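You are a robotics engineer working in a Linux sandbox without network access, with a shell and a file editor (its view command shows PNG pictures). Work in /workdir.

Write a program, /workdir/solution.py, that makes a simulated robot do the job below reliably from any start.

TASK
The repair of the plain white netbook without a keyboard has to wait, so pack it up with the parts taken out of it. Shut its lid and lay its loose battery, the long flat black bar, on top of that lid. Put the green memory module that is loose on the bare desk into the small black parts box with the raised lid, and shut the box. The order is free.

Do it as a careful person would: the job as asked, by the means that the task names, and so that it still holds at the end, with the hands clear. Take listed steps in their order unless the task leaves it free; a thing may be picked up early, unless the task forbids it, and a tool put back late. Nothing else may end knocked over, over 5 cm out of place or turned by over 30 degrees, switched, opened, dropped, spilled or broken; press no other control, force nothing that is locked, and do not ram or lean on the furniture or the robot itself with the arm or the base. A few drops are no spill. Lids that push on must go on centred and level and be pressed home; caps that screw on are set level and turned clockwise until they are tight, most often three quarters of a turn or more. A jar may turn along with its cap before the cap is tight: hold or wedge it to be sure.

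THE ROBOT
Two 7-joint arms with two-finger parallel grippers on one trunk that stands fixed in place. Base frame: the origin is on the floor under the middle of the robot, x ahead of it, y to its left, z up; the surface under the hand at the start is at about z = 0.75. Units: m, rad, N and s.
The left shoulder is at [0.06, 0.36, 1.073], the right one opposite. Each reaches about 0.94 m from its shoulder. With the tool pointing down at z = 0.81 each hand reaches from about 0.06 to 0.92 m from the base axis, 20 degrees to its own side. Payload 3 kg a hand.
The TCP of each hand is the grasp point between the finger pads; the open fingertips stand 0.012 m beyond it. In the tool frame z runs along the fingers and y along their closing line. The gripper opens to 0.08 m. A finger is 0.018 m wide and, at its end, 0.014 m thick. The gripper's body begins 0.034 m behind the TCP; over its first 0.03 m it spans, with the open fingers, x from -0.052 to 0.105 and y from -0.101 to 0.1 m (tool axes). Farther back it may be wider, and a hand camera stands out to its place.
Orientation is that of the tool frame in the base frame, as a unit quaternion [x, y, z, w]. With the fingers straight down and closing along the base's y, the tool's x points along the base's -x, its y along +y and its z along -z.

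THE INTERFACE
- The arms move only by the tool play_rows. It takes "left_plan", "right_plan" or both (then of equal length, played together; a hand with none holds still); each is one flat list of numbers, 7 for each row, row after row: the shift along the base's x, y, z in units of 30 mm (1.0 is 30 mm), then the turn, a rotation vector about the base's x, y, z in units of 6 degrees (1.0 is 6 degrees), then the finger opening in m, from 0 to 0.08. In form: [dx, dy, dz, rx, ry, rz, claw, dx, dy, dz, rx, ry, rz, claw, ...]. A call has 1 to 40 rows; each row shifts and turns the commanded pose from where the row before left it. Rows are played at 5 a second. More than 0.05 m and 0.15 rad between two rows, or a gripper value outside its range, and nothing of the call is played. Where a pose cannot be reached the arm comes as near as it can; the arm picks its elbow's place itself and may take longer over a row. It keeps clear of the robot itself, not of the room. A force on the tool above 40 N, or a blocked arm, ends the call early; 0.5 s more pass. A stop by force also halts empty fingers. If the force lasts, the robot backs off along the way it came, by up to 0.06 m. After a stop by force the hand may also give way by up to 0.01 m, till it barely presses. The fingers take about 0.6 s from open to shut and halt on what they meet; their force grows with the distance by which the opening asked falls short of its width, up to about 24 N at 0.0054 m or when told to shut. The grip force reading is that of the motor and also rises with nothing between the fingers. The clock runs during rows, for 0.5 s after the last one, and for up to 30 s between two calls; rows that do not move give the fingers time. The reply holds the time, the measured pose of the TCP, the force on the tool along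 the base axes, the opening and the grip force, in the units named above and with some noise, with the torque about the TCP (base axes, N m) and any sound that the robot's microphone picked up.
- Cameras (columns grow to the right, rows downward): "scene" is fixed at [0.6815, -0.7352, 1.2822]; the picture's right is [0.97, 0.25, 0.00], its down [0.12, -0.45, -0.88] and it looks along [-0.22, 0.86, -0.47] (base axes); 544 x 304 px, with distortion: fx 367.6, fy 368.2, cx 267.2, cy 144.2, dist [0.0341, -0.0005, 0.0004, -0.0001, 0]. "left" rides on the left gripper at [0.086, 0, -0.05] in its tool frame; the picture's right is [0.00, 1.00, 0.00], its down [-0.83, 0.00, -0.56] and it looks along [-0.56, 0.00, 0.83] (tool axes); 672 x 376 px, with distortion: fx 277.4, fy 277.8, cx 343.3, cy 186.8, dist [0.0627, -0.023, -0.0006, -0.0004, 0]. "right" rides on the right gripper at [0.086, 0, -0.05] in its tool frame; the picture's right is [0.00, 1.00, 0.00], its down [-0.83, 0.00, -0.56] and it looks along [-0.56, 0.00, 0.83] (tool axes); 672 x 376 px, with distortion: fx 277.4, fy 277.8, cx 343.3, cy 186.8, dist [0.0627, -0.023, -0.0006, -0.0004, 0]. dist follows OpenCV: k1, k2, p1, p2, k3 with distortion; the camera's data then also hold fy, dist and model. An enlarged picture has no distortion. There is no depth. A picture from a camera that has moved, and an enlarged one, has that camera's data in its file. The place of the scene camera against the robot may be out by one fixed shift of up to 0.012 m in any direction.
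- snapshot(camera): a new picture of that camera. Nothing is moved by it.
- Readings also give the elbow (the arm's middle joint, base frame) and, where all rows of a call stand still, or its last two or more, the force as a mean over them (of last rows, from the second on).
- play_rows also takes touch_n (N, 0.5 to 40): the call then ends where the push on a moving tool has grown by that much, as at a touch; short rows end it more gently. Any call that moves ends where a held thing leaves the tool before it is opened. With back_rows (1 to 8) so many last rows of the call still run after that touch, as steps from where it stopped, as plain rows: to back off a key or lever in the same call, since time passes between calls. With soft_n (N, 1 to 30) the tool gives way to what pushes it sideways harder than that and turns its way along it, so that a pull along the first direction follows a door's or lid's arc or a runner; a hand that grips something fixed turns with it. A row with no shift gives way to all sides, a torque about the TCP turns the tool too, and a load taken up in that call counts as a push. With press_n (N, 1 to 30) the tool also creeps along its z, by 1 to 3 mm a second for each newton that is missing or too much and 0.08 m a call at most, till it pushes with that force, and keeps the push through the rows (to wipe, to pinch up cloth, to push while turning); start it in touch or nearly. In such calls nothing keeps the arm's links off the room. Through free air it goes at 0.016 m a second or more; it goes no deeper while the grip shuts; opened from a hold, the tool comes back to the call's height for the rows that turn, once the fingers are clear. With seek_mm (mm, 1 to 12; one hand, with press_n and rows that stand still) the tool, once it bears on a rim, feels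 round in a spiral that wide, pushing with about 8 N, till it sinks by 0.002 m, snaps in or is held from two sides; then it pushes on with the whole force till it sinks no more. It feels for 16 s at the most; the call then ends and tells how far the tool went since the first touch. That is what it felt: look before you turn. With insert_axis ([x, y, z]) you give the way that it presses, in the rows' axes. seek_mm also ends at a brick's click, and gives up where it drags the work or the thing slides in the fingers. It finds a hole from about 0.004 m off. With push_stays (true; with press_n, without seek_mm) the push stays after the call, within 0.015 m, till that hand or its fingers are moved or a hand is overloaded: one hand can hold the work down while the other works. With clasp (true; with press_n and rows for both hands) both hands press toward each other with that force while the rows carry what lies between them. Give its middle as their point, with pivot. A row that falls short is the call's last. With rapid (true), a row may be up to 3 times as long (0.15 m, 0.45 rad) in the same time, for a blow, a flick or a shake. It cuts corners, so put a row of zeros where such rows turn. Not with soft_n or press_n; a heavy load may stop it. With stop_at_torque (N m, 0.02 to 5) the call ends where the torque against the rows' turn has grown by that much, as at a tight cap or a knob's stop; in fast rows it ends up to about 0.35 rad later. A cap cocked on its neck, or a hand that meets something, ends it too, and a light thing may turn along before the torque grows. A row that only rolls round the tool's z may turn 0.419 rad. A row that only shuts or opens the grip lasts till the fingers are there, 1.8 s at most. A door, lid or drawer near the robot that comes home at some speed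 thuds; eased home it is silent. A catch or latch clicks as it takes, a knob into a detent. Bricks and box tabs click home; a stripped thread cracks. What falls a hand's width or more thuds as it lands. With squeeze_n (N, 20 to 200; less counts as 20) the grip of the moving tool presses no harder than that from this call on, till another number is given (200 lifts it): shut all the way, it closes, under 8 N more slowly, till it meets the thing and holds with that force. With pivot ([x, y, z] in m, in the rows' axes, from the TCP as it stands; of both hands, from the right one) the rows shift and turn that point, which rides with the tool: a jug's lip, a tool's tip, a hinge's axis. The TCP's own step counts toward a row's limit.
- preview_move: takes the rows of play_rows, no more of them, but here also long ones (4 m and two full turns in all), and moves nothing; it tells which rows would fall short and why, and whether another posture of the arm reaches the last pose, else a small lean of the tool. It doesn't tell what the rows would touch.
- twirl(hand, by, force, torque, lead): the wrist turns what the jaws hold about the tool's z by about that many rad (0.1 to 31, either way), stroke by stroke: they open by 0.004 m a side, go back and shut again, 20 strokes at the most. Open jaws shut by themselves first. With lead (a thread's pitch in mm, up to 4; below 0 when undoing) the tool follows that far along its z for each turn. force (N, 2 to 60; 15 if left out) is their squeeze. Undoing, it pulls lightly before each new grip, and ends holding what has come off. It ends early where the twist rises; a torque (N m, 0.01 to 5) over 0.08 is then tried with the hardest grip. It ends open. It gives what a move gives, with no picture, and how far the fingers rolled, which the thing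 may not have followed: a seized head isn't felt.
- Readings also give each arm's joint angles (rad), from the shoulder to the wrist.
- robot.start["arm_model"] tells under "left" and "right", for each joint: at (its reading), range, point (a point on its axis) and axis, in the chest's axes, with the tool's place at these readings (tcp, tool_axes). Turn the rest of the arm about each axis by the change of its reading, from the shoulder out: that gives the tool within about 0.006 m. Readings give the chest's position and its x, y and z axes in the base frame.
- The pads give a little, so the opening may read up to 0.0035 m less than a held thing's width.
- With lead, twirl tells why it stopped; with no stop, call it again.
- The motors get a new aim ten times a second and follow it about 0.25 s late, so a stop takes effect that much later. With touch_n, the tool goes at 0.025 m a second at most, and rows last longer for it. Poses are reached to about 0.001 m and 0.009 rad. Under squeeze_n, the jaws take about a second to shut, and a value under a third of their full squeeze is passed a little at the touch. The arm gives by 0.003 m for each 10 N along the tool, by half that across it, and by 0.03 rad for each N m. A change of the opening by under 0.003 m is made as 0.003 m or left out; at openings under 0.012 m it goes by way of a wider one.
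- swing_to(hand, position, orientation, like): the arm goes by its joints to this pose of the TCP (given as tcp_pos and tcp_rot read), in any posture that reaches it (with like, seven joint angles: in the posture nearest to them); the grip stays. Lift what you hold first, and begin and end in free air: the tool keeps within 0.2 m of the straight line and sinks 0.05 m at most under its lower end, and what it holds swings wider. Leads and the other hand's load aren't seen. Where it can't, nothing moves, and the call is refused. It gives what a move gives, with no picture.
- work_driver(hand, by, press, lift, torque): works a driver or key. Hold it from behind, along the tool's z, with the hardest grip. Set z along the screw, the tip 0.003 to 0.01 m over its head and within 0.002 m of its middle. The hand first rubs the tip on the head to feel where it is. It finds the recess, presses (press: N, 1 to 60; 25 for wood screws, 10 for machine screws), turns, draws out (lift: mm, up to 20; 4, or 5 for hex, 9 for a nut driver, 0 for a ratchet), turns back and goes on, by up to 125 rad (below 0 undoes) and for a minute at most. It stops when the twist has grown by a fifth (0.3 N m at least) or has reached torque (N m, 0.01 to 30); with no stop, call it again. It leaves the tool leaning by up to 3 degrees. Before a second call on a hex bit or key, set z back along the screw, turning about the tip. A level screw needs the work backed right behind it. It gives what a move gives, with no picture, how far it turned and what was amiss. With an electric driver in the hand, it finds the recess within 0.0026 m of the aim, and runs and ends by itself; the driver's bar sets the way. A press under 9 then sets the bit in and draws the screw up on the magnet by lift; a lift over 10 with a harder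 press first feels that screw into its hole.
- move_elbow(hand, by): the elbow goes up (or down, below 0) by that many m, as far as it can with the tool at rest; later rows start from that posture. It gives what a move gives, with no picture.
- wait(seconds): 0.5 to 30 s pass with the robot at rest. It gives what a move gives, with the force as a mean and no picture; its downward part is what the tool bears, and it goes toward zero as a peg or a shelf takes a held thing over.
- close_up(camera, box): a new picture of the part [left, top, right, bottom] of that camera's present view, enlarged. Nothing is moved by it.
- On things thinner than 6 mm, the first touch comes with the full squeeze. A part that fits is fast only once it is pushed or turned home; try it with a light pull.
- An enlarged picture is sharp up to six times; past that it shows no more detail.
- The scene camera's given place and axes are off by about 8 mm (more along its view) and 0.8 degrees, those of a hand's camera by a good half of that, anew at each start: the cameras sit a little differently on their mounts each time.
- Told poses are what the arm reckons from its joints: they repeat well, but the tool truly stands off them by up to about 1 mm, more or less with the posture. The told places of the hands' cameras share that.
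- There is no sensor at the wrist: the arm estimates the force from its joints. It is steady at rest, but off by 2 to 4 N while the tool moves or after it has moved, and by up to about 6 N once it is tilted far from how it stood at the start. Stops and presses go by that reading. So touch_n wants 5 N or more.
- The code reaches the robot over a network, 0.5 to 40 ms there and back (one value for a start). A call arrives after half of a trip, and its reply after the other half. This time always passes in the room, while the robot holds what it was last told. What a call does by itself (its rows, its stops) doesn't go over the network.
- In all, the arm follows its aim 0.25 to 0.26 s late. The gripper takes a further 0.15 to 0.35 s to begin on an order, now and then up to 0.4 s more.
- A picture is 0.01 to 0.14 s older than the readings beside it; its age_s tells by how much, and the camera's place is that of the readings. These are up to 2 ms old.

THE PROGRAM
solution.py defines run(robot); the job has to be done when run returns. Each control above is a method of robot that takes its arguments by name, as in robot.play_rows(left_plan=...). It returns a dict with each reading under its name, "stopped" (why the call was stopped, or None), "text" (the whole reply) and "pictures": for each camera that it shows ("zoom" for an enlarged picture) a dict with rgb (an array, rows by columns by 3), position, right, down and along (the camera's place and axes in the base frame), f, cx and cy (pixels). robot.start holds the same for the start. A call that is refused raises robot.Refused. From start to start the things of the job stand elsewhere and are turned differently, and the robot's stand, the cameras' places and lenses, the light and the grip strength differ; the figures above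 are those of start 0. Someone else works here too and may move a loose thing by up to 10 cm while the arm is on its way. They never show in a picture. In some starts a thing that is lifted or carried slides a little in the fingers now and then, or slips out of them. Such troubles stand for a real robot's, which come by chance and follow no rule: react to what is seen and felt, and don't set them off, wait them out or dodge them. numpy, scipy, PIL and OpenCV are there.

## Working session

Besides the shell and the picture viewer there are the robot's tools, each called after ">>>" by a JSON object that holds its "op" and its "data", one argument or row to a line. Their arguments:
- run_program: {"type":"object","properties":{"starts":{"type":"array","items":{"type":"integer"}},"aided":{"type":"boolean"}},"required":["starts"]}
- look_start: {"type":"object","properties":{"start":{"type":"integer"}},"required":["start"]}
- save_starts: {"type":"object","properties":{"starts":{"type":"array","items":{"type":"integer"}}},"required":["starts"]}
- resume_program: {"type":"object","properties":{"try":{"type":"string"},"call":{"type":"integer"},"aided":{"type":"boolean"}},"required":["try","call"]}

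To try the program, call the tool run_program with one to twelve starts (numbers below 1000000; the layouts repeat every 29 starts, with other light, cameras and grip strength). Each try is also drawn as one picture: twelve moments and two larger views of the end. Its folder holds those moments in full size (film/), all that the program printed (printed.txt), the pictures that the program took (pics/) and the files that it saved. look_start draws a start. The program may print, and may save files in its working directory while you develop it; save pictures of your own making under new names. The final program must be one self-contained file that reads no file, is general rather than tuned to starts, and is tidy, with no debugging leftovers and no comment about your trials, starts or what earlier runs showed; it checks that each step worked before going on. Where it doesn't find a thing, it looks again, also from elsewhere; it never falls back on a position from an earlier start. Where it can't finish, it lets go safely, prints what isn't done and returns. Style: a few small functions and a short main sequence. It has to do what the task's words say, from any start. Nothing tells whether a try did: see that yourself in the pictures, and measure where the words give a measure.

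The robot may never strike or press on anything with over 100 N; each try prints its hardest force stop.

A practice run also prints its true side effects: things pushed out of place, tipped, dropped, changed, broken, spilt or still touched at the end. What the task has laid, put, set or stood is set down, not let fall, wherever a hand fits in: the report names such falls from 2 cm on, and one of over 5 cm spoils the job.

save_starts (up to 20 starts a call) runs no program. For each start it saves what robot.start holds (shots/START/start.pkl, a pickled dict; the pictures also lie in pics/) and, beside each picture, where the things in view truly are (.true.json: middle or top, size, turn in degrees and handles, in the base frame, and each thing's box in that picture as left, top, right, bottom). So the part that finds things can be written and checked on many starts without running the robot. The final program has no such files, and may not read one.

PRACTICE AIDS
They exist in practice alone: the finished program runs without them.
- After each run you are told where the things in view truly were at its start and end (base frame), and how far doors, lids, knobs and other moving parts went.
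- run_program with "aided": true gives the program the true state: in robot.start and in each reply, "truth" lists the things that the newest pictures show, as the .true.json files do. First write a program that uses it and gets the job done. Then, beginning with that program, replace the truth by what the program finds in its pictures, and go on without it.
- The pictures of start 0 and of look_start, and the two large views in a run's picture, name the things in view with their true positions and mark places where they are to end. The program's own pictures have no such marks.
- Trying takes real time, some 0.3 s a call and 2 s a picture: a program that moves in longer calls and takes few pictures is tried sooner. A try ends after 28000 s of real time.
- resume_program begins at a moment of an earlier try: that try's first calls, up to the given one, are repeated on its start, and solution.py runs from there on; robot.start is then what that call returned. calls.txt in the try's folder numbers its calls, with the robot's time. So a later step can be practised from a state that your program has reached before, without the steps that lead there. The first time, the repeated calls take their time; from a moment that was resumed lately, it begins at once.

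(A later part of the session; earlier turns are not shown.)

>>> {"op": "run_program", "data": {
  "starts": [580,586,587,588,593,594,595,597,598,600,601,603]
}}

```text
start 580: the program ran to its end; ended at 422 s after 137 calls; force stops 1, the hardest at 40 N; side effects: none; picture: runs/023_start580/film.png
truly, at the start (base frame, m): plain netbook lid middle [0.448, 0.272, 0.843], turned to 134.3 degrees (shut 0.0, open 115.0); netbook battery middle [0.55, -0.225, 0.759], turned 0.0 degrees; plain netbook middle [0.32, 0.202, 0.761], turned -61.0 degrees; memory module middle [0.34, -0.15, 0.752], turned -90.0 degrees; parts box middle [0.734, -0.015, 0.765], turned 65.0 degrees; parts box lid middle [0.674, 0.013, 0.835], turned to 100.0 degrees (shut 0.0, open 105.0); volume dial middle [0.678, 0.322, 0.869], turned to 60.0 degrees (shut 0.0, open 240.0); disc lid middle [0.689, 0.232, 0.865], turned to -0.0 degrees (shut 0.0, open 80.0); tuning dial middle [0.678, 0.142, 0.869], turned to 60.0 degrees (shut 0.0, open 240.0); mode switch middle [0.705, 0.329, 0.866], slid to 0.0 (shut 0.0, open 0.018); play button middle [0.706, 0.144, 0.863], slid to -0.0 (shut 0.0, open 0.002); plain netbook power button middle [0.428, 0.139, 0.776], slid to -0.0 (shut 0.0, open 0.001); stickered netbook lid middle [0.498, -0.032, 0.782], turned to -0.0 degrees (shut 0.0, open 115.0); cd radio middle [0.682, 0.232, 0.806], turned -90.0 degrees; carrying handle middle [0.754, 0.232, 0.85], turned to -0.0 degrees (shut 0.0, open 90.0); stickered netbook top cover middle [0.493, -0.033, 0.765], turned -80.0 degrees
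truly, at the end (base frame, m): plain netbook lid middle [0.318, 0.2, 0.783], turned to -0.0 degrees (shut 0.0, open 115.0); netbook battery middle [0.315, 0.2, 0.797], turned 98.0 degrees; plain netbook middle [0.319, 0.2, 0.761], turned -62.0 degrees; memory module middle [0.737, -0.012, 0.759], turned -25.0 degrees; parts box middle [0.736, -0.014, 0.765], turned 65.0 degrees; parts box lid middle [0.736, -0.014, 0.783], turned to -0.0 degrees (shut 0.0, open 105.0); toothbrush middle [0.392, -0.533, 0.756], turned 21.0 degrees; dusting brush middle [0.368, -0.481, 0.756], turned 23.0 degrees; long flat screwdriver middle [0.434, -0.566, 0.763], turned 30.0 degrees; touchpad connector strip middle [0.374, 0.434, 0.75], turned -38.0 degrees; charging plug middle [0.586, -0.46, 0.756], turned 8.0 degrees; screw tin middle [0.393, -0.286, 0.764], turned -90.0 degrees; volume dial middle [0.678, 0.322, 0.869], turned to 60.0 degrees (shut 0.0, open 240.0); precision screwdriver middle [0.58, -0.334, 0.761], turned -90.0 degrees; spare netbook keyboard middle [0.335, -0.78, 0.752], turned -86.0 degrees; mode switch middle [0.705, 0.329, 0.866], slid to 0.0 (shut 0.0, open 0.018)
truly, parts that move: plain netbook lid turns from 0 (shut) to 115 (open) degrees: 134.3 at the start, -0 to 134.3 on the way, -0 at the end; parts box lid turns from 0 (shut) to 105 (open) degrees: 100 at the start, -0 to 100.1 on the way, -0 at the end; volume dial turns from 0 (shut) to 240 (open) degrees: 60 at the start, 60 to 60 on the way, 60 at the end; disc lid turns from 0 (shut) to 80 (open) degrees: -0 at the start, -0 to -0 on the way, -0 at the end; tuning dial turns from 0 (shut) to 240 (open) degrees: 60 at the start, 60 to 60 on the way, 60 at the end; mode switch slides from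 0 (shut) to 18 (open) mm: 0 at the start, 0 to 0 on the way, 0 at the end; play button slides from 0 (shut) to 2 (open) mm: -0 at the start, -0 to -0 on the way, -0 at the end; plain netbook power button slides from 0 (shut) to 1 (open) mm: -0 at the start, -0 to -0 on the way, -0 at the end

start 586: the program ran to its end; ended at 495 s after 159 calls; force stops 0; side effects: none; picture: runs/023_start586/film.png
truly, at the start (base frame, m): plain netbook lid middle [0.448, 0.272, 0.843], turned to 134.3 degrees (shut 0.0, open 115.0); netbook battery middle [0.55, -0.225, 0.759], turned 0.0 degrees; plain netbook middle [0.32, 0.202, 0.761], turned -61.0 degrees; memory module middle [0.34, -0.15, 0.752], turned -90.0 degrees; parts box middle [0.783, -0.054, 0.765], turned 92.0 degrees; parts box lid middle [0.717, -0.056, 0.835], turned to 100.0 degrees (shut 0.0, open 105.0); volume dial middle [0.678, 0.322, 0.869], turned to 60.0 degrees (shut 0.0, open 240.0); mode switch middle [0.705, 0.329, 0.866], slid to 0.0 (shut 0.0, open 0.018); disc lid middle [0.689, 0.232, 0.865], turned to -0.0 degrees (shut 0.0, open 80.0); power supply switch middle [0.721, -0.397, 0.837], turned to -12.0 degrees (shut -12.0, open 12.0); tuning dial middle [0.678, 0.142, 0.869], turned to 60.0 degrees (shut 0.0, open 240.0); carrying handle middle [0.754, 0.232, 0.85], turned to -0.0 degrees (shut 0.0, open 90.0); play button middle [0.706, 0.144, 0.863], slid to -0.0 (shut 0.0, open 0.002); voltage dial middle [0.723, -0.472, 0.842], turned to 0.0 degrees (shut 0.0, open 240.0); cd radio middle [0.682, 0.232, 0.806], turned -90.0 degrees; bench power supply middle [0.755, -0.362, 0.792], turned -91.0 degrees
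truly, at the end (base frame, m): plain netbook lid middle [0.318, 0.2, 0.783], turned to -0.0 degrees (shut 0.0, open 115.0); netbook battery middle [0.319, 0.2, 0.797], turned -62.0 degrees; plain netbook middle [0.318, 0.2, 0.761], turned -62.0 degrees; memory module middle [0.781, -0.057, 0.759], turned 2.0 degrees; parts box middle [0.783, -0.058, 0.765], turned 92.0 degrees; parts box lid middle [0.783, -0.058, 0.783], turned to -0.0 degrees (shut 0.0, open 105.0); toothbrush middle [0.392, -0.533, 0.756], turned 21.0 degrees; dusting brush middle [0.368, -0.481, 0.756], turned 23.0 degrees; long flat screwdriver middle [0.434, -0.566, 0.763], turned 30.0 degrees; charging plug middle [0.586, -0.46, 0.756], turned 8.0 degrees; screw tin middle [0.393, -0.286, 0.764], turned -90.0 degrees; volume dial middle [0.678, 0.322, 0.869], turned to 60.0 degrees (shut 0.0, open 240.0); precision screwdriver middle [0.58, -0.334, 0.761], turned -90.0 degrees; voltage dial middle [0.723, -0.472, 0.842], turned to 0.0 degrees (shut 0.0, open 240.0); spare netbook keyboard middle [0.335, -0.78, 0.752], turned -86.0 degrees; power supply switch middle [0.721, -0.397, 0.837], turned to -12.0 degrees (shut -12.0, open 12.0)
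truly, parts that move: plain netbook lid turns from 0 (shut) to 115 (open) degrees: 134.3 at the start, -0 to 134.3 on the way, -0 at the end; parts box lid turns from 0 (shut) to 105 (open) degrees: 100 at the start, -0 to 100.1 on the way, -0 at the end; volume dial turns from 0 (shut) to 240 (open) degrees: 60 at the start, 60 to 60 on the way, 60 at the end; mode switch slides from 0 (shut) to 18 (open) mm: 0 at the start, 0 to 0 on the way, 0 at the end; disc lid turns from 0 (shut) to 80 (open) degrees: -0 at the start, -0 to -0 on the way, -0 at the end; power supply switch turns from -12 (shut) to 12 (open) degrees: -12 at the start, -12 to -12 on the way, -12 at the end; tuning dial turns from 0 (shut) to 240 (open) degrees: 60 at the start, 60 to 60 on the way, 60 at the end; carrying handle turns from 0 (shut) to 90 (open) degrees: -0 at the start, -0 to -0 on the way, -0 at the end
Setback: a finger came down on something near the battery

start 587: the program ran to its end; ended at 656 s after 217 calls; force stops 0; side effects: none; picture: runs/023_start587/film.png
truly, at the start (base frame, m): plain netbook lid middle [0.498, 0.322, 0.843], turned to 134.3 degrees (shut 0.0, open 115.0); netbook battery middle [0.6, -0.175, 0.759], turned 0.0 degrees; plain netbook middle [0.37, 0.252, 0.761], turned -61.0 degrees; memory module middle [0.39, -0.1, 0.752], turned -90.0 degrees; parts box middle [0.831, 0.012, 0.765], turned 173.0 degrees; parts box lid middle [0.823, -0.054, 0.835], turned to 100.0 degrees (shut 0.0, open 105.0); plain netbook power button middle [0.478, 0.189, 0.776], slid to -0.0 (shut 0.0, open 0.001); cross bit middle [0.63, -0.215, 0.758], turned -90.0 degrees; power supply switch middle [0.771, -0.347, 0.837], turned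 to -12.0 degrees (shut -12.0, open 12.0); tuning dial middle [0.728, 0.192, 0.869], turned to 60.0 degrees (shut 0.0, open 240.0); plain netbook top cover middle [0.365, 0.249, 0.765], turned -61.0 degrees; disc lid middle [0.739, 0.282, 0.865], turned to -0.0 degrees (shut 0.0, open 80.0); precision screwdriver middle [0.63, -0.284, 0.761], turned -90.0 degrees; volume dial middle [0.728, 0.372, 0.869], turned to 60.0 degrees (shut 0.0, open 240.0); stickered netbook lid middle [0.548, 0.018, 0.782], turned to -0.0 degrees (shut 0.0, open 115.0); screw tin middle [0.443, -0.236, 0.764], turned -90.0 degrees
truly, at the end (base frame, m): memory module middle [0.833, 0.014, 0.759], turned -86.0 degrees; parts box middle [0.82, 0.015, 0.765], turned 173.0 degrees; parts box lid middle [0.82, 0.015, 0.783], turned to -0.0 degrees (shut 0.0, open 105.0); toothbrush middle [0.442, -0.483, 0.756], turned 21.0 degrees; dusting brush middle [0.418, -0.431, 0.756], turned 23.0 degrees; long flat screwdriver middle [0.484, -0.516, 0.763], turned 30.0 degrees; spare netbook keyboard middle [0.385, -0.73, 0.752], turned -86.0 degrees; charging plug middle [0.636, -0.41, 0.756], turned 8.0 degrees; volume dial middle [0.728, 0.372, 0.869], turned to 60.0 degrees (shut 0.0, open 240.0); screw tin middle [0.443, -0.236, 0.764], turned -90.0 degrees; carton flap middle [0.631, -0.793, 0.848], turned to -0.0 degrees (shut 0.0, open 120.0)
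truly, parts that move: plain netbook lid turns from 0 (shut) to 115 (open) degrees: 134.3 at the start, -0 to 134.3 on the way, -0 at the end; parts box lid turns from 0 (shut) to 105 (open) degrees: 100 at the start, -0 to 100.2 on the way, -0 at the end; plain netbook power button slides from 0 (shut) to 1 (open) mm: -0 at the start, -0 to -0 on the way, -0 at the end; power supply switch turns from -12 (shut) to 12 (open) degrees: -12 at the start, -12 to -12 on the way, -12 at the end; tuning dial turns from 0 (shut) to 240 (open) degrees: 60 at the start, 60 to 60 on the way, 60 at the end; disc lid turns from 0 (shut) to 80 (open) degrees: -0 at the start, -0 to -0 on the way, -0 at the end; volume dial turns from 0 (shut) to 240 (open) degrees: 60 at the start, 60 to 60 on the way, 60 at the end; stickered netbook lid turns from 0 (shut) to 115 (open) degrees: -0 at the start, -0 to -0 on the way, -0 at the end
Setback: the left hand lost what it held
Setback: a finger came down on something near the memory module

start 588: the program ran to its end; ended at 427 s after 137 calls; force stops 0; side effects: none; picture: runs/023_start588/film.png
truly, at the start (base frame, m): plain netbook lid middle [0.498, 0.272, 0.843], turned to 134.3 degrees (shut 0.0, open 115.0); netbook battery middle [0.6, -0.225, 0.759], turned 0.0 degrees; plain netbook middle [0.37, 0.202, 0.761], turned -61.0 degrees; memory module middle [0.39, -0.15, 0.752], turned -90.0 degrees; parts box middle [0.848, -0.02, 0.767], turned 45.0 degrees; parts box lid middle [0.801, 0.029, 0.835], turned to 99.0 degrees (shut 0.0, open 105.0); volume dial middle [0.728, 0.322, 0.869], turned to 60.0 degrees (shut 0.0, open 240.0); mode switch middle [0.755, 0.329, 0.866], slid to 0.0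 (shut 0.0, open 0.018); disc lid middle [0.739, 0.232, 0.865], turned to -0.0 degrees (shut 0.0, open 80.0); tuning dial middle [0.728, 0.142, 0.869], turned to 60.0 degrees (shut 0.0, open 240.0); carrying handle middle [0.804, 0.232, 0.85], turned to -0.0 degrees (shut 0.0, open 90.0); cd radio middle [0.732, 0.232, 0.806], turned -90.0 degrees; play button middle [0.756, 0.144, 0.863], slid to -0.0 (shut 0.0, open 0.002); stickered netbook right touchpad button middle [0.459, -0.068, 0.775], slid to -0.0 (shut 0.0, open 0.001); stickered netbook lid middle [0.548, -0.032, 0.782], turned to -0.0 degrees (shut 0.0, open 115.0); stickered netbook left touchpad button middle [0.452, -0.029, 0.775], slid to -0.0 (shut 0.0, open 0.001)
truly, at the end (base frame, m): plain netbook lid middle [0.367, 0.199, 0.783], turned to -0.0 degrees (shut 0.0, open 115.0); netbook battery middle [0.366, 0.2, 0.797], turned 98.0 degrees; plain netbook middle [0.368, 0.199, 0.761], turned -62.0 degrees; memory module middle [0.851, -0.017, 0.76], turned -23.0 degrees; parts box middle [0.845, -0.023, 0.766], turned 46.0 degrees; parts box lid middle [0.845, -0.023, 0.784], turned to -0.0 degrees (shut 0.0, open 105.0); toothbrush middle [0.442, -0.533, 0.756], turned 21.0 degrees; dusting brush middle [0.418, -0.481, 0.756], turned 23.0 degrees; long flat screwdriver middle [0.484, -0.566, 0.763], turned 30.0 degrees; screw tin middle [0.443, -0.285, 0.764], turned -90.0 degrees; charging plug middle [0.636, -0.46, 0.756], turned 8.0 degrees; spare netbook keyboard middle [0.385, -0.78, 0.752], turned -86.0 degrees
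truly, parts that move: plain netbook lid turns from 0 (shut) to 115 (open) degrees: 134.3 at the start, -0 to 134.3 on the way, -0 at the end; parts box lid turns from 0 (shut) to 105 (open) degrees: 99 at the start, -0 to 99 on the way, -0 at the end; volume dial turns from 0 (shut) to 240 (open) degrees: 60 at the start, 60 to 60 on the way, 60 at the end; mode switch slides from 0 (shut) to 18 (open) mm: 0 at the start, 0 to 0 on the way, 0 at the end; disc lid turns from 0 (shut) to 80 (open) degrees: -0 at the start, -0 to -0 on the way, -0 at the end; tuning dial turns from 0 (shut) to 240 (open) degrees: 60 at the start, 60 to 60 on the way, 60 at the end; carrying handle turns from 0 (shut) to 90 (open) degrees: -0 at the start, -0 to -0 on the way, -0 at the end; play button slides from 0 (shut) to 2 (open) mm: -0 at the start, -0 to -0 on the way, -0 at the end

start 593: the program ran to its end; ended at 426 s after 137 calls; force stops 0; side effects: none; picture: runs/023_start593/film.png
truly, at the start (base frame, m): plain netbook lid middle [0.448, 0.272, 0.843], turned to 134.3 degrees (shut 0.0, open 115.0); netbook battery middle [0.55, -0.225, 0.759], turned 0.0 degrees; plain netbook middle [0.32, 0.202, 0.761], turned -61.0 degrees; memory module middle [0.34, -0.15, 0.752], turned -90.0 degrees; parts box middle [0.81, -0.024, 0.768], turned 60.0 degrees; parts box lid middle [0.748, 0.012, 0.833], turned to 100.8 degrees (shut 0.0, open 105.0); volume dial middle [0.678, 0.322, 0.869], turned to 60.0 degrees (shut 0.0, open 240.0); mode switch middle [0.705, 0.329, 0.866], slid to 0.0 (shut 0.0, open 0.018); disc lid middle [0.689, 0.232, 0.865], turned to -0.0 degrees (shut 0.0, open 80.0); power supply switch middle [0.721, -0.397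, 0.837], turned to -12.0 degrees (shut -12.0, open 12.0); wire loop middle [0.688, -0.158, 0.752], turned -90.0 degrees; tuning dial middle [0.678, 0.142, 0.869], turned to 60.0 degrees (shut 0.0, open 240.0); carrying handle middle [0.754, 0.232, 0.85], turned to -0.0 degrees (shut 0.0, open 90.0); cross bit middle [0.58, -0.265, 0.758], turned -90.0 degrees; play button middle [0.706, 0.144, 0.863], slid to -0.0 (shut 0.0, open 0.002); bench power supply middle [0.755, -0.362, 0.792], turned -91.0 degrees
truly, at the end (base frame, m): plain netbook lid middle [0.318, 0.201, 0.783], turned to -0.0 degrees (shut 0.0, open 115.0); plain netbook middle [0.319, 0.201, 0.761], turned -61.0 degrees; memory module middle [0.814, -0.015, 0.762], turned -27.0 degrees; parts box middle [0.809, -0.022, 0.768], turned 59.0 degrees; parts box lid middle [0.809, -0.021, 0.786], turned to -0.0 degrees (shut 0.0, open 105.0); toothbrush middle [0.392, -0.533, 0.756], turned 21.0 degrees; dusting brush middle [0.368, -0.481, 0.756], turned 23.0 degrees; long flat screwdriver middle [0.434, -0.566, 0.763], turned 30.0 degrees; charging plug middle [0.586, -0.46, 0.756], turned 8.0 degrees; screw tin middle [0.393, -0.286, 0.764], turned -90.0 degrees; volume dial middle [0.678, 0.322, 0.869], turned to 60.0 degrees (shut 0.0, open 240.0); precision screwdriver middle [0.58, -0.334, 0.761], turned -90.0 degrees; voltage dial middle [0.723, -0.472, 0.842], turned to 0.0 degrees (shut 0.0, open 240.0); spare netbook keyboard middle [0.335, -0.78, 0.752], turned -86.0 degrees; mode switch middle [0.705, 0.329, 0.866], slid to 0.0 (shut 0.0, open 0.018); power supply switch middle [0.721, -0.397, 0.837], turned to -12.0 degrees (shut -12.0, open 12.0)
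truly, parts that move: plain netbook lid turns from 0 (shut) to 115 (open) degrees: 134.3 at the start, -0 to 134.3 on the way, -0 at the end; parts box lid turns from 0 (shut) to 105 (open) degrees: 100.8 at the start, -0 to 101.3 on the way, -0 at the end; volume dial turns from 0 (shut) to 240 (open) degrees: 60 at the start, 60 to 60 on the way, 60 at the end; mode switch slides from 0 (shut) to 18 (open) mm: 0 at the start, 0 to 0 on the way, 0 at the end; disc lid turns from 0 (shut) to 80 (open) degrees: -0 at the start, -0 to -0 on the way, -0 at the end; power supply switch turns from -12 (shut) to 12 (open) degrees: -12 at the start, -12 to -12 on the way, -12 at the end; tuning dial turns from 0 (shut) to 240 (open) degrees: 60 at the start, 60 to 60 on the way, 60 at the end; carrying handle turns from 0 (shut) to 90 (open) degrees: -0 at the start, -0 to -0 on the way, -0 at the end

start 594: the program ran to its end; ended at 427 s after 137 calls; force stops 0; side effects: none; picture: runs/023_start594/film.png
truly, at the start (base frame, m): plain netbook lid middle [0.448, 0.272, 0.843], turned to 134.3 degrees (shut 0.0, open 115.0); netbook battery middle [0.55, -0.225, 0.759], turned 0.0 degrees; plain netbook middle [0.32, 0.202, 0.761], turned -61.0 degrees; memory module middle [0.34, -0.15, 0.752], turned -90.0 degrees; parts box middle [0.799, -0.022, 0.765], turned 97.0 degrees; parts box lid middle [0.74, -0.029, 0.836], turned to 92.9 degrees (shut 0.0, open 105.0); volume dial middle [0.678, 0.322, 0.869], turned to 60.0 degrees (shut 0.0, open 240.0); disc lid middle [0.689, 0.232, 0.865], turned to -0.0 degrees (shut 0.0, open 80.0); mode switch middle [0.705, 0.329, 0.866], slid to 0.0 (shut 0.0, open 0.018); tuning dial middle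 [0.678, 0.142, 0.869], turned to 60.0 degrees (shut 0.0, open 240.0); play button middle [0.706, 0.144, 0.863], slid to -0.0 (shut 0.0, open 0.002); carrying handle middle [0.754, 0.232, 0.85], turned to -0.0 degrees (shut 0.0, open 90.0); stickered netbook lid middle [0.498, -0.032, 0.782], turned to -0.0 degrees (shut 0.0, open 115.0); cd radio middle [0.682, 0.232, 0.806], turned -90.0 degrees; screw tin middle [0.393, -0.286, 0.764], turned -90.0 degrees; stickered netbook top cover middle [0.493, -0.033, 0.765], turned -80.0 degrees
truly, at the end (base frame, m): plain netbook lid middle [0.319, 0.201, 0.783], turned to -0.0 degrees (shut 0.0, open 115.0); netbook battery middle [0.317, 0.2, 0.797], turned -62.0 degrees; plain netbook middle [0.319, 0.201, 0.761], turned -62.0 degrees; memory module middle [0.802, -0.021, 0.759], turned 8.0 degrees; parts box middle [0.8, -0.031, 0.765], turned 97.0 degrees; parts box lid middle [0.8, -0.031, 0.783], turned to -0.0 degrees (shut 0.0, open 105.0); toothbrush middle [0.392, -0.533, 0.756], turned 21.0 degrees; dusting brush middle [0.368, -0.481, 0.756], turned 23.0 degrees; long flat screwdriver middle [0.434, -0.566, 0.763], turned 30.0 degrees; charging plug middle [0.586, -0.46, 0.756], turned 8.0 degrees; screw tin middle [0.393, -0.286, 0.764], turned -90.0 degrees; volume dial middle [0.678, 0.322, 0.869], turned to 60.0 degrees (shut 0.0, open 240.0); precision screwdriver middle [0.58, -0.336, 0.761], turned -90.0 degrees; voltage dial middle [0.723, -0.472, 0.842], turned to 0.0 degrees (shut 0.0, open 240.0); spare netbook keyboard middle [0.335, -0.78, 0.752], turned -86.0 degrees; mode switch middle [0.705, 0.329, 0.866], slid to 0.0 (shut 0.0, open 0.018)
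truly, parts that move: plain netbook lid turns from 0 (shut) to 115 (open) degrees: 134.3 at the start, -0 to 134.3 on the way, -0 at the end; parts box lid turns from 0 (shut) to 105 (open) degrees: 92.9 at the start, -0 to 92.9 on the way, -0 at the end; volume dial turns from 0 (shut) to 240 (open) degrees: 60 at the start, 60 to 60 on the way, 60 at the end; disc lid turns from 0 (shut) to 80 (open) degrees: -0 at the start, -0 to -0 on the way, -0 at the end; mode switch slides from 0 (shut) to 18 (open) mm: 0 at the start, 0 to 0 on the way, 0 at the end; tuning dial turns from 0 (shut) to 240 (open) degrees: 60 at the start, 60 to 60 on the way, 60 at the end; play button slides from 0 (shut) to 2 (open) mm: -0 at the start, -0 to -0 on the way, -0 at the end; carrying handle turns from 0 (shut) to 90 (open) degrees: -0 at the start, -0 to -0 on the way, -0 at the end

start 595: the program ran to its end; ended at 517 s after 170 calls; force stops 1, the hardest at 40 N; side effects: none; picture: runs/023_start595/film.png
truly, at the start (base frame, m): plain netbook lid middle [0.448, 0.272, 0.843], turned to 134.3 degrees (shut 0.0, open 115.0); netbook battery middle [0.55, -0.225, 0.759], turned 0.0 degrees; plain netbook middle [0.32, 0.202, 0.761], turned -61.0 degrees; memory module middle [0.34, -0.15, 0.752], turned -90.0 degrees; parts box middle [0.763, -0.036, 0.765], turned 94.0 degrees; parts box lid middle [0.697, -0.041, 0.835], turned to 100.0 degrees (shut 0.0, open 105.0); volume dial middle [0.678, 0.322, 0.869], turned to 60.0 degrees (shut 0.0, open 240.0); mode switch middle [0.705, 0.329, 0.866], slid to 0.0 (shut 0.0, open 0.018); disc lid middle [0.689, 0.232, 0.865], turned to -0.0 degrees (shut 0.0, open 80.0); tuning dial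 middle [0.678, 0.142, 0.869], turned to 60.0 degrees (shut 0.0, open 240.0); play button middle [0.706, 0.144, 0.863], slid to -0.0 (shut 0.0, open 0.002); carrying handle middle [0.754, 0.232, 0.85], turned to -0.0 degrees (shut 0.0, open 90.0); cd radio middle [0.682, 0.232, 0.806], turned -90.0 degrees; plain netbook power button middle [0.428, 0.139, 0.776], slid to -0.0 (shut 0.0, open 0.001); stickered netbook lid middle [0.498, -0.032, 0.782], turned to -0.0 degrees (shut 0.0, open 115.0); stickered netbook top cover middle [0.493, -0.033, 0.765], turned -80.0 degrees
truly, at the end (base frame, m): plain netbook lid middle [0.318, 0.2, 0.783], turned to -0.0 degrees (shut 0.0, open 115.0); netbook battery middle [0.317, 0.2, 0.797], turned -41.0 degrees; plain netbook middle [0.318, 0.2, 0.761], turned -61.0 degrees; memory module middle [0.764, -0.038, 0.759], turned 4.0 degrees; parts box middle [0.765, -0.043, 0.765], turned 94.0 degrees; parts box lid middle [0.766, -0.043, 0.783], turned to -0.0 degrees (shut 0.0, open 105.0); toothbrush middle [0.392, -0.533, 0.756], turned 21.0 degrees; dusting brush middle [0.368, -0.481, 0.756], turned 23.0 degrees; long flat screwdriver middle [0.434, -0.566, 0.763], turned 30.0 degrees; charging plug middle [0.586, -0.46, 0.756], turned 8.0 degrees; screw tin middle [0.393, -0.286, 0.764], turned -90.0 degrees; volume dial middle [0.678, 0.322, 0.869], turned to 60.0 degrees (shut 0.0, open 240.0); precision screwdriver middle [0.58, -0.337, 0.761], turned -90.0 degrees; voltage dial middle [0.723, -0.472, 0.842], turned to 0.0 degrees (shut 0.0, open 240.0); spare netbook keyboard middle [0.335, -0.78, 0.752], turned -86.0 degrees; power supply switch middle [0.721, -0.397, 0.837], turned to -12.0 degrees (shut -12.0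, open 12.0)
truly, parts that move: plain netbook lid turns from 0 (shut) to 115 (open) degrees: 134.3 at the start, -0 to 134.3 on the way, -0 at the end; parts box lid turns from 0 (shut) to 105 (open) degrees: 100 at the start, -0 to 100.1 on the way, -0 at the end; volume dial turns from 0 (shut) to 240 (open) degrees: 60 at the start, 60 to 60 on the way, 60 at the end; mode switch slides from 0 (shut) to 18 (open) mm: 0 at the start, 0 to 0 on the way, 0 at the end; disc lid turns from 0 (shut) to 80 (open) degrees: -0 at the start, -0 to -0 on the way, -0 at the end; tuning dial turns from 0 (shut) to 240 (open) degrees: 60 at the start, 60 to 60 on the way, 60 at the end; play button slides from 0 (shut) to 2 (open) mm: -0 at the start, -0 to -0 on the way, -0 at the end; carrying handle turns from 0 (shut) to 90 (open) degrees: -0 at the start, -0 to -0 on the way, -0 at the end
Setback: the memory module is not in the fingers

start 597: the program ran to its end; ended at 437 s after 139 calls; force stops 0; side effects: none; picture: runs/023_start597/film.png
truly, at the start (base frame, m): plain netbook lid middle [0.448, 0.322, 0.843], turned to 134.3 degrees (shut 0.0, open 115.0); netbook battery middle [0.55, -0.175, 0.759], turned 0.0 degrees; plain netbook middle [0.32, 0.252, 0.761], turned -61.0 degrees; memory module middle [0.34, -0.1, 0.752], turned -90.0 degrees; parts box middle [0.784, 0.017, 0.765], turned 98.0 degrees; parts box lid middle [0.729, 0.009, 0.836], turned to 89.0 degrees (shut 0.0, open 105.0); volume dial middle [0.678, 0.372, 0.869], turned to 60.0 degrees (shut 0.0, open 240.0); disc lid middle [0.689, 0.282, 0.865], turned to -0.0 degrees (shut 0.0, open 80.0); tuning dial middle [0.678, 0.192, 0.869], turned to 60.0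 degrees (shut 0.0, open 240.0); stickered netbook lid middle [0.498, 0.018, 0.782], turned to -0.0 degrees (shut 0.0, open 115.0); mode switch middle [0.705, 0.379, 0.866], slid to 0.0 (shut 0.0, open 0.018); stickered netbook top cover middle [0.493, 0.017, 0.765], turned -80.0 degrees; plain netbook power button middle [0.428, 0.19, 0.776], slid to -0.0 (shut 0.0, open 0.001); cross bit middle [0.58, -0.215, 0.758], turned -90.0 degrees; play button middle [0.706, 0.194, 0.863], slid to -0.0 (shut 0.0, open 0.002); stickered netbook middle [0.505, 0.019, 0.762], turned -80.0 degrees
truly, at the end (base frame, m): plain netbook lid middle [0.318, 0.25, 0.783], turned to -0.0 degrees (shut 0.0, open 115.0); netbook battery middle [0.317, 0.251, 0.797], turned 98.0 degrees; plain netbook middle [0.319, 0.25, 0.761], turned -62.0 degrees; memory module middle [0.786, 0.014, 0.759], turned -174.0 degrees; parts box middle [0.783, 0.023, 0.765], turned 98.0 degrees; parts box lid middle [0.783, 0.023, 0.783], turned to -0.0 degrees (shut 0.0, open 105.0); toothbrush middle [0.392, -0.483, 0.756], turned 21.0 degrees; long flat screwdriver middle [0.434, -0.516, 0.763], turned 30.0 degrees; dusting brush middle [0.368, -0.431, 0.756], turned 23.0 degrees; volume dial middle [0.678, 0.372, 0.869], turned to 60.0 degrees (shut 0.0, open 240.0); spare netbook keyboard middle [0.335, -0.73, 0.752], turned -86.0 degrees; charging plug middle [0.586, -0.41, 0.756], turned 8.0 degrees; carton flap middle [0.581, -0.792, 0.848], turned to -0.0 degrees (shut 0.0, open 120.0); mode switch middle [0.705, 0.379, 0.866], slid to 0.0 (shut 0.0, open 0.018); plain netbook top cover middle [0.314, 0.248, 0.765], turned -62.0 degrees; voltage dial middle [0.723, -0.421, 0.842], turned to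 0.0 degrees (shut 0.0, open 240.0)
truly, parts that move: plain netbook lid turns from 0 (shut) to 115 (open) degrees: 134.3 at the start, -0 to 134.3 on the way, -0 at the end; parts box lid turns from 0 (shut) to 105 (open) degrees: 89 at the start, -0 to 89 on the way, -0 at the end; volume dial turns from 0 (shut) to 240 (open) degrees: 60 at the start, 60 to 60 on the way, 60 at the end; disc lid turns from 0 (shut) to 80 (open) degrees: -0 at the start, -0 to -0 on the way, -0 at the end; tuning dial turns from 0 (shut) to 240 (open) degrees: 60 at the start, 60 to 60 on the way, 60 at the end; stickered netbook lid turns from 0 (shut) to 115 (open) degrees: -0 at the start, -0 to -0 on the way, -0 at the end; mode switch slides from 0 (shut) to 18 (open) mm: 0 at the start, 0 to 0 on the way, 0 at the end; plain netbook power button slides from 0 (shut) to 1 (open) mm: -0 at the start, -0 to -0 on the way, -0 at the end

start 598: the program ran to its end; ended at 431 s after 137 calls; force stops 0; side effects: none; picture: runs/023_start598/film.png
truly, at the start (base frame, m): plain netbook lid middle [0.448, 0.272, 0.843], turned to 134.3 degrees (shut 0.0, open 115.0); netbook battery middle [0.55, -0.225, 0.759], turned 0.0 degrees; plain netbook middle [0.32, 0.202, 0.761], turned -61.0 degrees; memory module middle [0.34, -0.15, 0.752], turned -90.0 degrees; parts box middle [0.84, -0.063, 0.767], turned 165.0 degrees; parts box lid middle [0.819, -0.131, 0.836], turned to 104.4 degrees (shut 0.0, open 105.0); volume dial middle [0.678, 0.322, 0.869], turned to 60.0 degrees (shut 0.0, open 240.0); disc lid middle [0.689, 0.232, 0.865], turned to -0.0 degrees (shut 0.0, open 80.0); power supply switch middle [0.721, -0.397, 0.837], turned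 to -12.0 degrees (shut -12.0, open 12.0); tuning dial middle [0.678, 0.142, 0.869], turned to 60.0 degrees (shut 0.0, open 240.0); cross bit middle [0.58, -0.265, 0.758], turned -90.0 degrees; mode switch middle [0.705, 0.329, 0.866], slid to 0.0 (shut 0.0, open 0.018); precision screwdriver middle [0.58, -0.334, 0.761], turned -90.0 degrees; play button middle [0.706, 0.144, 0.863], slid to -0.0 (shut 0.0, open 0.002); wire loop middle [0.688, -0.158, 0.752], turned -90.0 degrees; bench power supply middle [0.755, -0.362, 0.792], turned -91.0 degrees
truly, at the end (base frame, m): plain netbook lid middle [0.318, 0.2, 0.783], turned to -0.0 degrees (shut 0.0, open 115.0); plain netbook middle [0.318, 0.2, 0.761], turned -62.0 degrees; memory module middle [0.846, -0.064, 0.761], turned 83.0 degrees; parts box middle [0.836, -0.064, 0.767], turned 164.0 degrees; parts box lid middle [0.835, -0.063, 0.785], turned to -0.0 degrees (shut 0.0, open 105.0); toothbrush middle [0.392, -0.533, 0.756], turned 21.0 degrees; dusting brush middle [0.368, -0.481, 0.756], turned 23.0 degrees; long flat screwdriver middle [0.434, -0.566, 0.763], turned 30.0 degrees; charging plug middle [0.586, -0.46, 0.756], turned 8.0 degrees; screw tin middle [0.393, -0.286, 0.764], turned -90.0 degrees; volume dial middle [0.678, 0.322, 0.869], turned to 60.0 degrees (shut 0.0, open 240.0); precision screwdriver middle [0.58, -0.334, 0.761], turned -90.0 degrees; voltage dial middle [0.723, -0.472, 0.842], turned to 0.0 degrees (shut 0.0, open 240.0); spare netbook keyboard middle [0.335, -0.78, 0.752], turned -86.0 degrees; power supply switch middle [0.721, -0.397, 0.837], turned to -12.0 degrees (shut -12.0, open 12.0)
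truly, parts that move: plain netbook lid turns from 0 (shut) to 115 (open) degrees: 134.3 at the start, -0 to 134.3 on the way, -0 at the end; parts box lid turns from 0 (shut) to 105 (open) degrees: 104.4 at the start, -0 to 105 on the way, -0 at the end; volume dial turns from 0 (shut) to 240 (open) degrees: 60 at the start, 60 to 60 on the way, 60 at the end; disc lid turns from 0 (shut) to 80 (open) degrees: -0 at the start, -0 to -0 on the way, -0 at the end; power supply switch turns from -12 (shut) to 12 (open) degrees: -12 at the start, -12 to -12 on the way, -12 at the end; tuning dial turns from 0 (shut) to 240 (open) degrees: 60 at the start, 60 to 60 on the way, 60 at the end; mode switch slides from 0 (shut) to 18 (open) mm: 0 at the start, 0 to 0 on the way, 0 at the end; play button slides from 0 (shut) to 2 (open) mm: -0 at the start, -0 to -0 on the way, -0 at the end

start 600: the program ran to its end; ended at 427 s after 137 calls; force stops 0; side effects: none; picture: runs/023_start600/film.png
truly, at the start (base frame, m): plain netbook lid middle [0.498, 0.322, 0.843], turned to 134.3 degrees (shut 0.0, open 115.0); netbook battery middle [0.6, -0.175, 0.759], turned 0.0 degrees; plain netbook middle [0.37, 0.252, 0.761], turned -61.0 degrees; memory module middle [0.39, -0.1, 0.752], turned -90.0 degrees; parts box middle [0.795, 0.04, 0.765], turned -170.0 degrees; parts box lid middle [0.807, -0.025, 0.835], turned to 100.0 degrees (shut 0.0, open 105.0); disc lid middle [0.739, 0.282, 0.865], turned to -0.0 degrees (shut 0.0, open 80.0); tuning dial middle [0.728, 0.192, 0.869], turned to 60.0 degrees (shut 0.0, open 240.0); volume dial middle [0.728, 0.372, 0.869], turned to 60.0 degrees (shut 0.0, open 240.0); stickered netbook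 lid middle [0.548, 0.018, 0.782], turned to -0.0 degrees (shut 0.0, open 115.0); play button middle [0.756, 0.194, 0.863], slid to -0.0 (shut 0.0, open 0.002); plain netbook power button middle [0.478, 0.189, 0.776], slid to -0.0 (shut 0.0, open 0.001); mode switch middle [0.755, 0.379, 0.866], slid to 0.0 (shut 0.0, open 0.018); stickered netbook top cover middle [0.543, 0.017, 0.765], turned -80.0 degrees; stickered netbook middle [0.555, 0.019, 0.762], turned -80.0 degrees; cd radio middle [0.732, 0.282, 0.806], turned -90.0 degrees
truly, at the end (base frame, m): plain netbook lid middle [0.368, 0.25, 0.783], turned to -0.0 degrees (shut 0.0, open 115.0); netbook battery middle [0.365, 0.25, 0.797], turned -41.0 degrees; plain netbook middle [0.368, 0.25, 0.761], turned -62.0 degrees; memory module middle [0.798, 0.04, 0.759], turned -91.0 degrees; parts box middle [0.795, 0.039, 0.765], turned -170.0 degrees; parts box lid middle [0.794, 0.04, 0.783], turned to -0.0 degrees (shut 0.0, open 105.0); toothbrush middle [0.442, -0.483, 0.756], turned 21.0 degrees; dusting brush middle [0.418, -0.431, 0.756], turned 23.0 degrees; long flat screwdriver middle [0.484, -0.516, 0.763], turned 30.0 degrees; spare netbook keyboard middle [0.385, -0.73, 0.752], turned -86.0 degrees; plain netbook top cover middle [0.364, 0.248, 0.765], turned -62.0 degrees; charging plug middle [0.636, -0.41, 0.756], turned 8.0 degrees; volume dial middle [0.728, 0.372, 0.869], turned to 60.0 degrees (shut 0.0, open 240.0); carton flap middle [0.631, -0.793, 0.848], turned to -0.0 degrees (shut 0.0, open 120.0); screw tin middle [0.443, -0.236, 0.764], turned -90.0 degrees
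truly, parts that move: plain netbook lid turns from 0 (shut) to 115 (open) degrees: 134.3 at the start, -0 to 134.3 on the way, -0 at the end; parts box lid turns from 0 (shut) to 105 (open) degrees: 100 at the start, -0 to 100 on the way, -0 at the end; disc lid turns from 0 (shut) to 80 (open) degrees: -0 at the start, -0 to -0 on the way, -0 at the end; tuning dial turns from 0 (shut) to 240 (open) degrees: 60 at the start, 60 to 60 on the way, 60 at the end; volume dial turns from 0 (shut) to 240 (open) degrees: 60 at the start, 60 to 60 on the way, 60 at the end; stickered netbook lid turns from 0 (shut) to 115 (open) degrees: -0 at the start, -0 to -0 on the way, -0 at the end; play button slides from 0 (shut) to 2 (open) mm: -0 at the start, -0 to -0 on the way, -0 at the end; plain netbook power button slides from 0 (shut) to 1 (open) mm: -0 at the start, -0 to -0 on the way, -0 at the end

start 601: the program ran to its end; ended at 526 s after 172 calls; force stops 1, the hardest at 40 N; side effects: none; picture: runs/023_start601/film.png
truly, at the start (base frame, m): plain netbook lid middle [0.548, 0.272, 0.843], turned to 134.3 degrees (shut 0.0, open 115.0); netbook battery middle [0.65, -0.225, 0.759], turned 0.0 degrees; plain netbook middle [0.42, 0.202, 0.761], turned -61.0 degrees; memory module middle [0.44, -0.15, 0.752], turned -90.0 degrees; parts box middle [0.845, -0.001, 0.765], turned -11.0 degrees; parts box lid middle [0.857, 0.064, 0.835], turned to 100.0 degrees (shut 0.0, open 105.0); stickered netbook lid middle [0.598, -0.032, 0.782], turned to -0.0 degrees (shut 0.0, open 115.0); stickered netbook top cover middle [0.593, -0.033, 0.765], turned -80.0 degrees; cross bit middle [0.68, -0.265, 0.758], turned -90.0 degrees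; stickered netbook right touchpad button middle [0.509, -0.069, 0.775], slid to -0.0 (shut 0.0, open 0.001); stickered netbook middle [0.605, -0.031, 0.762], turned -80.0 degrees; volume dial middle [0.778, 0.322, 0.869], turned to 60.0 degrees (shut 0.0, open 240.0); stickered netbook left touchpad button middle [0.502, -0.029, 0.775], slid to -0.0 (shut 0.0, open 0.001); wire loop middle [0.788, -0.159, 0.752], turned -90.0 degrees; screw tin middle [0.493, -0.286, 0.764], turned -90.0 degrees; precision screwdriver middle [0.68, -0.334, 0.761], turned -90.0 degrees
truly, at the end (base frame, m): plain netbook lid middle [0.418, 0.2, 0.783], turned to -0.0 degrees (shut 0.0, open 115.0); netbook battery middle [0.418, 0.199, 0.797], turned 98.0 degrees; plain netbook middle [0.418, 0.2, 0.761], turned -62.0 degrees; memory module middle [0.85, -0.006, 0.759], turned -107.0 degrees; parts box middle [0.84, -0.002, 0.765], turned -11.0 degrees; parts box lid middle [0.84, -0.003, 0.783], turned to -0.0 degrees (shut 0.0, open 105.0); toothbrush middle [0.492, -0.533, 0.756], turned 21.0 degrees; dusting brush middle [0.468, -0.481, 0.756], turned 23.0 degrees; long flat screwdriver middle [0.534, -0.566, 0.763], turned 30.0 degrees; screw tin middle [0.493, -0.286, 0.764], turned -90.0 degrees; spare netbook keyboard middle [0.435, -0.78, 0.752], turned -86.0 degrees
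truly, parts that move: plain netbook lid turns from 0 (shut) to 115 (open) degrees: 134.3 at the start, -0 to 134.3 on the way, -0 at the end; parts box lid turns from 0 (shut) to 105 (open) degrees: 100 at the start, -0 to 100.2 on the way, -0 at the end; stickered netbook lid turns from 0 (shut) to 115 (open) degrees: -0 at the start, -0 to -0 on the way, -0 at the end; stickered netbook right touchpad button slides from 0 (shut) to 1 (open) mm: -0 at the start, -0 to -0 on the way, -0 at the end; volume dial turns from 0 (shut) to 240 (open) degrees: 60 at the start, 60 to 60 on the way, 60 at the end; stickered netbook left touchpad button slides from 0 (shut) to 1 (open) mm: -0 at the start, -0 to -0 on the way, -0 at the end; mode switch slides from 0 (shut) to 18 (open) mm: 0 at the start, 0 to 0 on the way, 0 at the end; disc lid turns from 0 (shut) to 80 (open) degrees: -0 at the start, -0 to -0 on the way, -0 at the end
Setback: the memory module is not in the fingers

start 603: the program ran to its end; ended at 428 s after 137 calls; force stops 0; side effects: none; picture: runs/023_start603/film.png
truly, at the start (base frame, m): plain netbook lid middle [0.448, 0.272, 0.843], turned to 134.3 degrees (shut 0.0, open 115.0); netbook battery middle [0.55, -0.225, 0.759], turned 0.0 degrees; plain netbook middle [0.32, 0.202, 0.761], turned -61.0 degrees; memory module middle [0.34, -0.15, 0.752], turned -90.0 degrees; parts box middle [0.731, -0.017, 0.765], turned 101.0 degrees; parts box lid middle [0.666, -0.03, 0.835], turned to 100.0 degrees (shut 0.0, open 105.0); volume dial middle [0.678, 0.322, 0.869], turned to 60.0 degrees (shut 0.0, open 240.0); disc lid middle [0.689, 0.232, 0.865], turned to -0.0 degrees (shut 0.0, open 80.0); mode switch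 middle [0.705, 0.329, 0.866], slid to 0.0 (shut 0.0, open 0.018); tuning dial middle [0.678, 0.142, 0.869], turned to 60.0 degrees (shut 0.0, open 240.0); play button middle [0.706, 0.144, 0.863], slid to -0.0 (shut 0.0, open 0.002); carrying handle middle [0.754, 0.232, 0.85], turned to -0.0 degrees (shut 0.0, open 90.0); screw tin middle [0.393, -0.286, 0.764], turned -90.0 degrees; cross bit middle [0.58, -0.265, 0.758], turned -90.0 degrees; stickered netbook lid middle [0.498, -0.032, 0.782], turned to -0.0 degrees (shut 0.0, open 115.0); cd radio middle [0.682, 0.232, 0.806], turned -90.0 degrees
truly, at the end (base frame, m): plain netbook lid middle [0.317, 0.2, 0.783], turned to -0.0 degrees (shut 0.0, open 115.0); netbook battery middle [0.317, 0.199, 0.797], turned -42.0 degrees; plain netbook middle [0.318, 0.2, 0.761], turned -62.0 degrees; memory module middle [0.731, -0.022, 0.759], turned -163.0 degrees; parts box middle [0.734, -0.02, 0.765], turned 101.0 degrees; parts box lid middle [0.734, -0.02, 0.783], turned to -0.0 degrees (shut 0.0, open 105.0); toothbrush middle [0.392, -0.533, 0.756], turned 21.0 degrees; dusting brush middle [0.368, -0.481, 0.756], turned 23.0 degrees; long flat screwdriver middle [0.434, -0.566, 0.763], turned 30.0 degrees; charging plug middle [0.586, -0.46, 0.756], turned 8.0 degrees; screw tin middle [0.393, -0.286, 0.764], turned -90.0 degrees; volume dial middle [0.678, 0.322, 0.869], turned to 60.0 degrees (shut 0.0, open 240.0); precision screwdriver middle [0.58, -0.334, 0.761], turned -90.0 degrees; spare netbook keyboard middle [0.335, -0.78, 0.752], turned -86.0 degrees; power supply switch middle [0.721, -0.397, 0.837], turned to -12.0 degrees (shut -12.0, open 12.0)
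truly, parts that move: plain netbook lid turns from 0 (shut) to 115 (open) degrees: 134.3 at the start, -0 to 134.3 on the way, -0 at the end; parts box lid turns from 0 (shut) to 105 (open) degrees: 100 at the start, -0 to 100.1 on the way, -0 at the end; volume dial turns from 0 (shut) to 240 (open) degrees: 60 at the start, 60 to 60 on the way, 60 at the end; disc lid turns from 0 (shut) to 80 (open) degrees: -0 at the start, -0 to -0 on the way, -0 at the end; mode switch slides from 0 (shut) to 18 (open) mm: 0 at the start, 0 to 0 on the way, 0 at the end; tuning dial turns from 0 (shut) to 240 (open) degrees: 60 at the start, 60 to 60 on the way, 60 at the end; play button slides from 0 (shut) to 2 (open) mm: -0 at the start, -0 to -0 on the way, -0 at the end; carrying handle turns from 0 (shut) to 90 (open) degrees: -0 at the start, -0 to -0 on the way, -0 at the end
```

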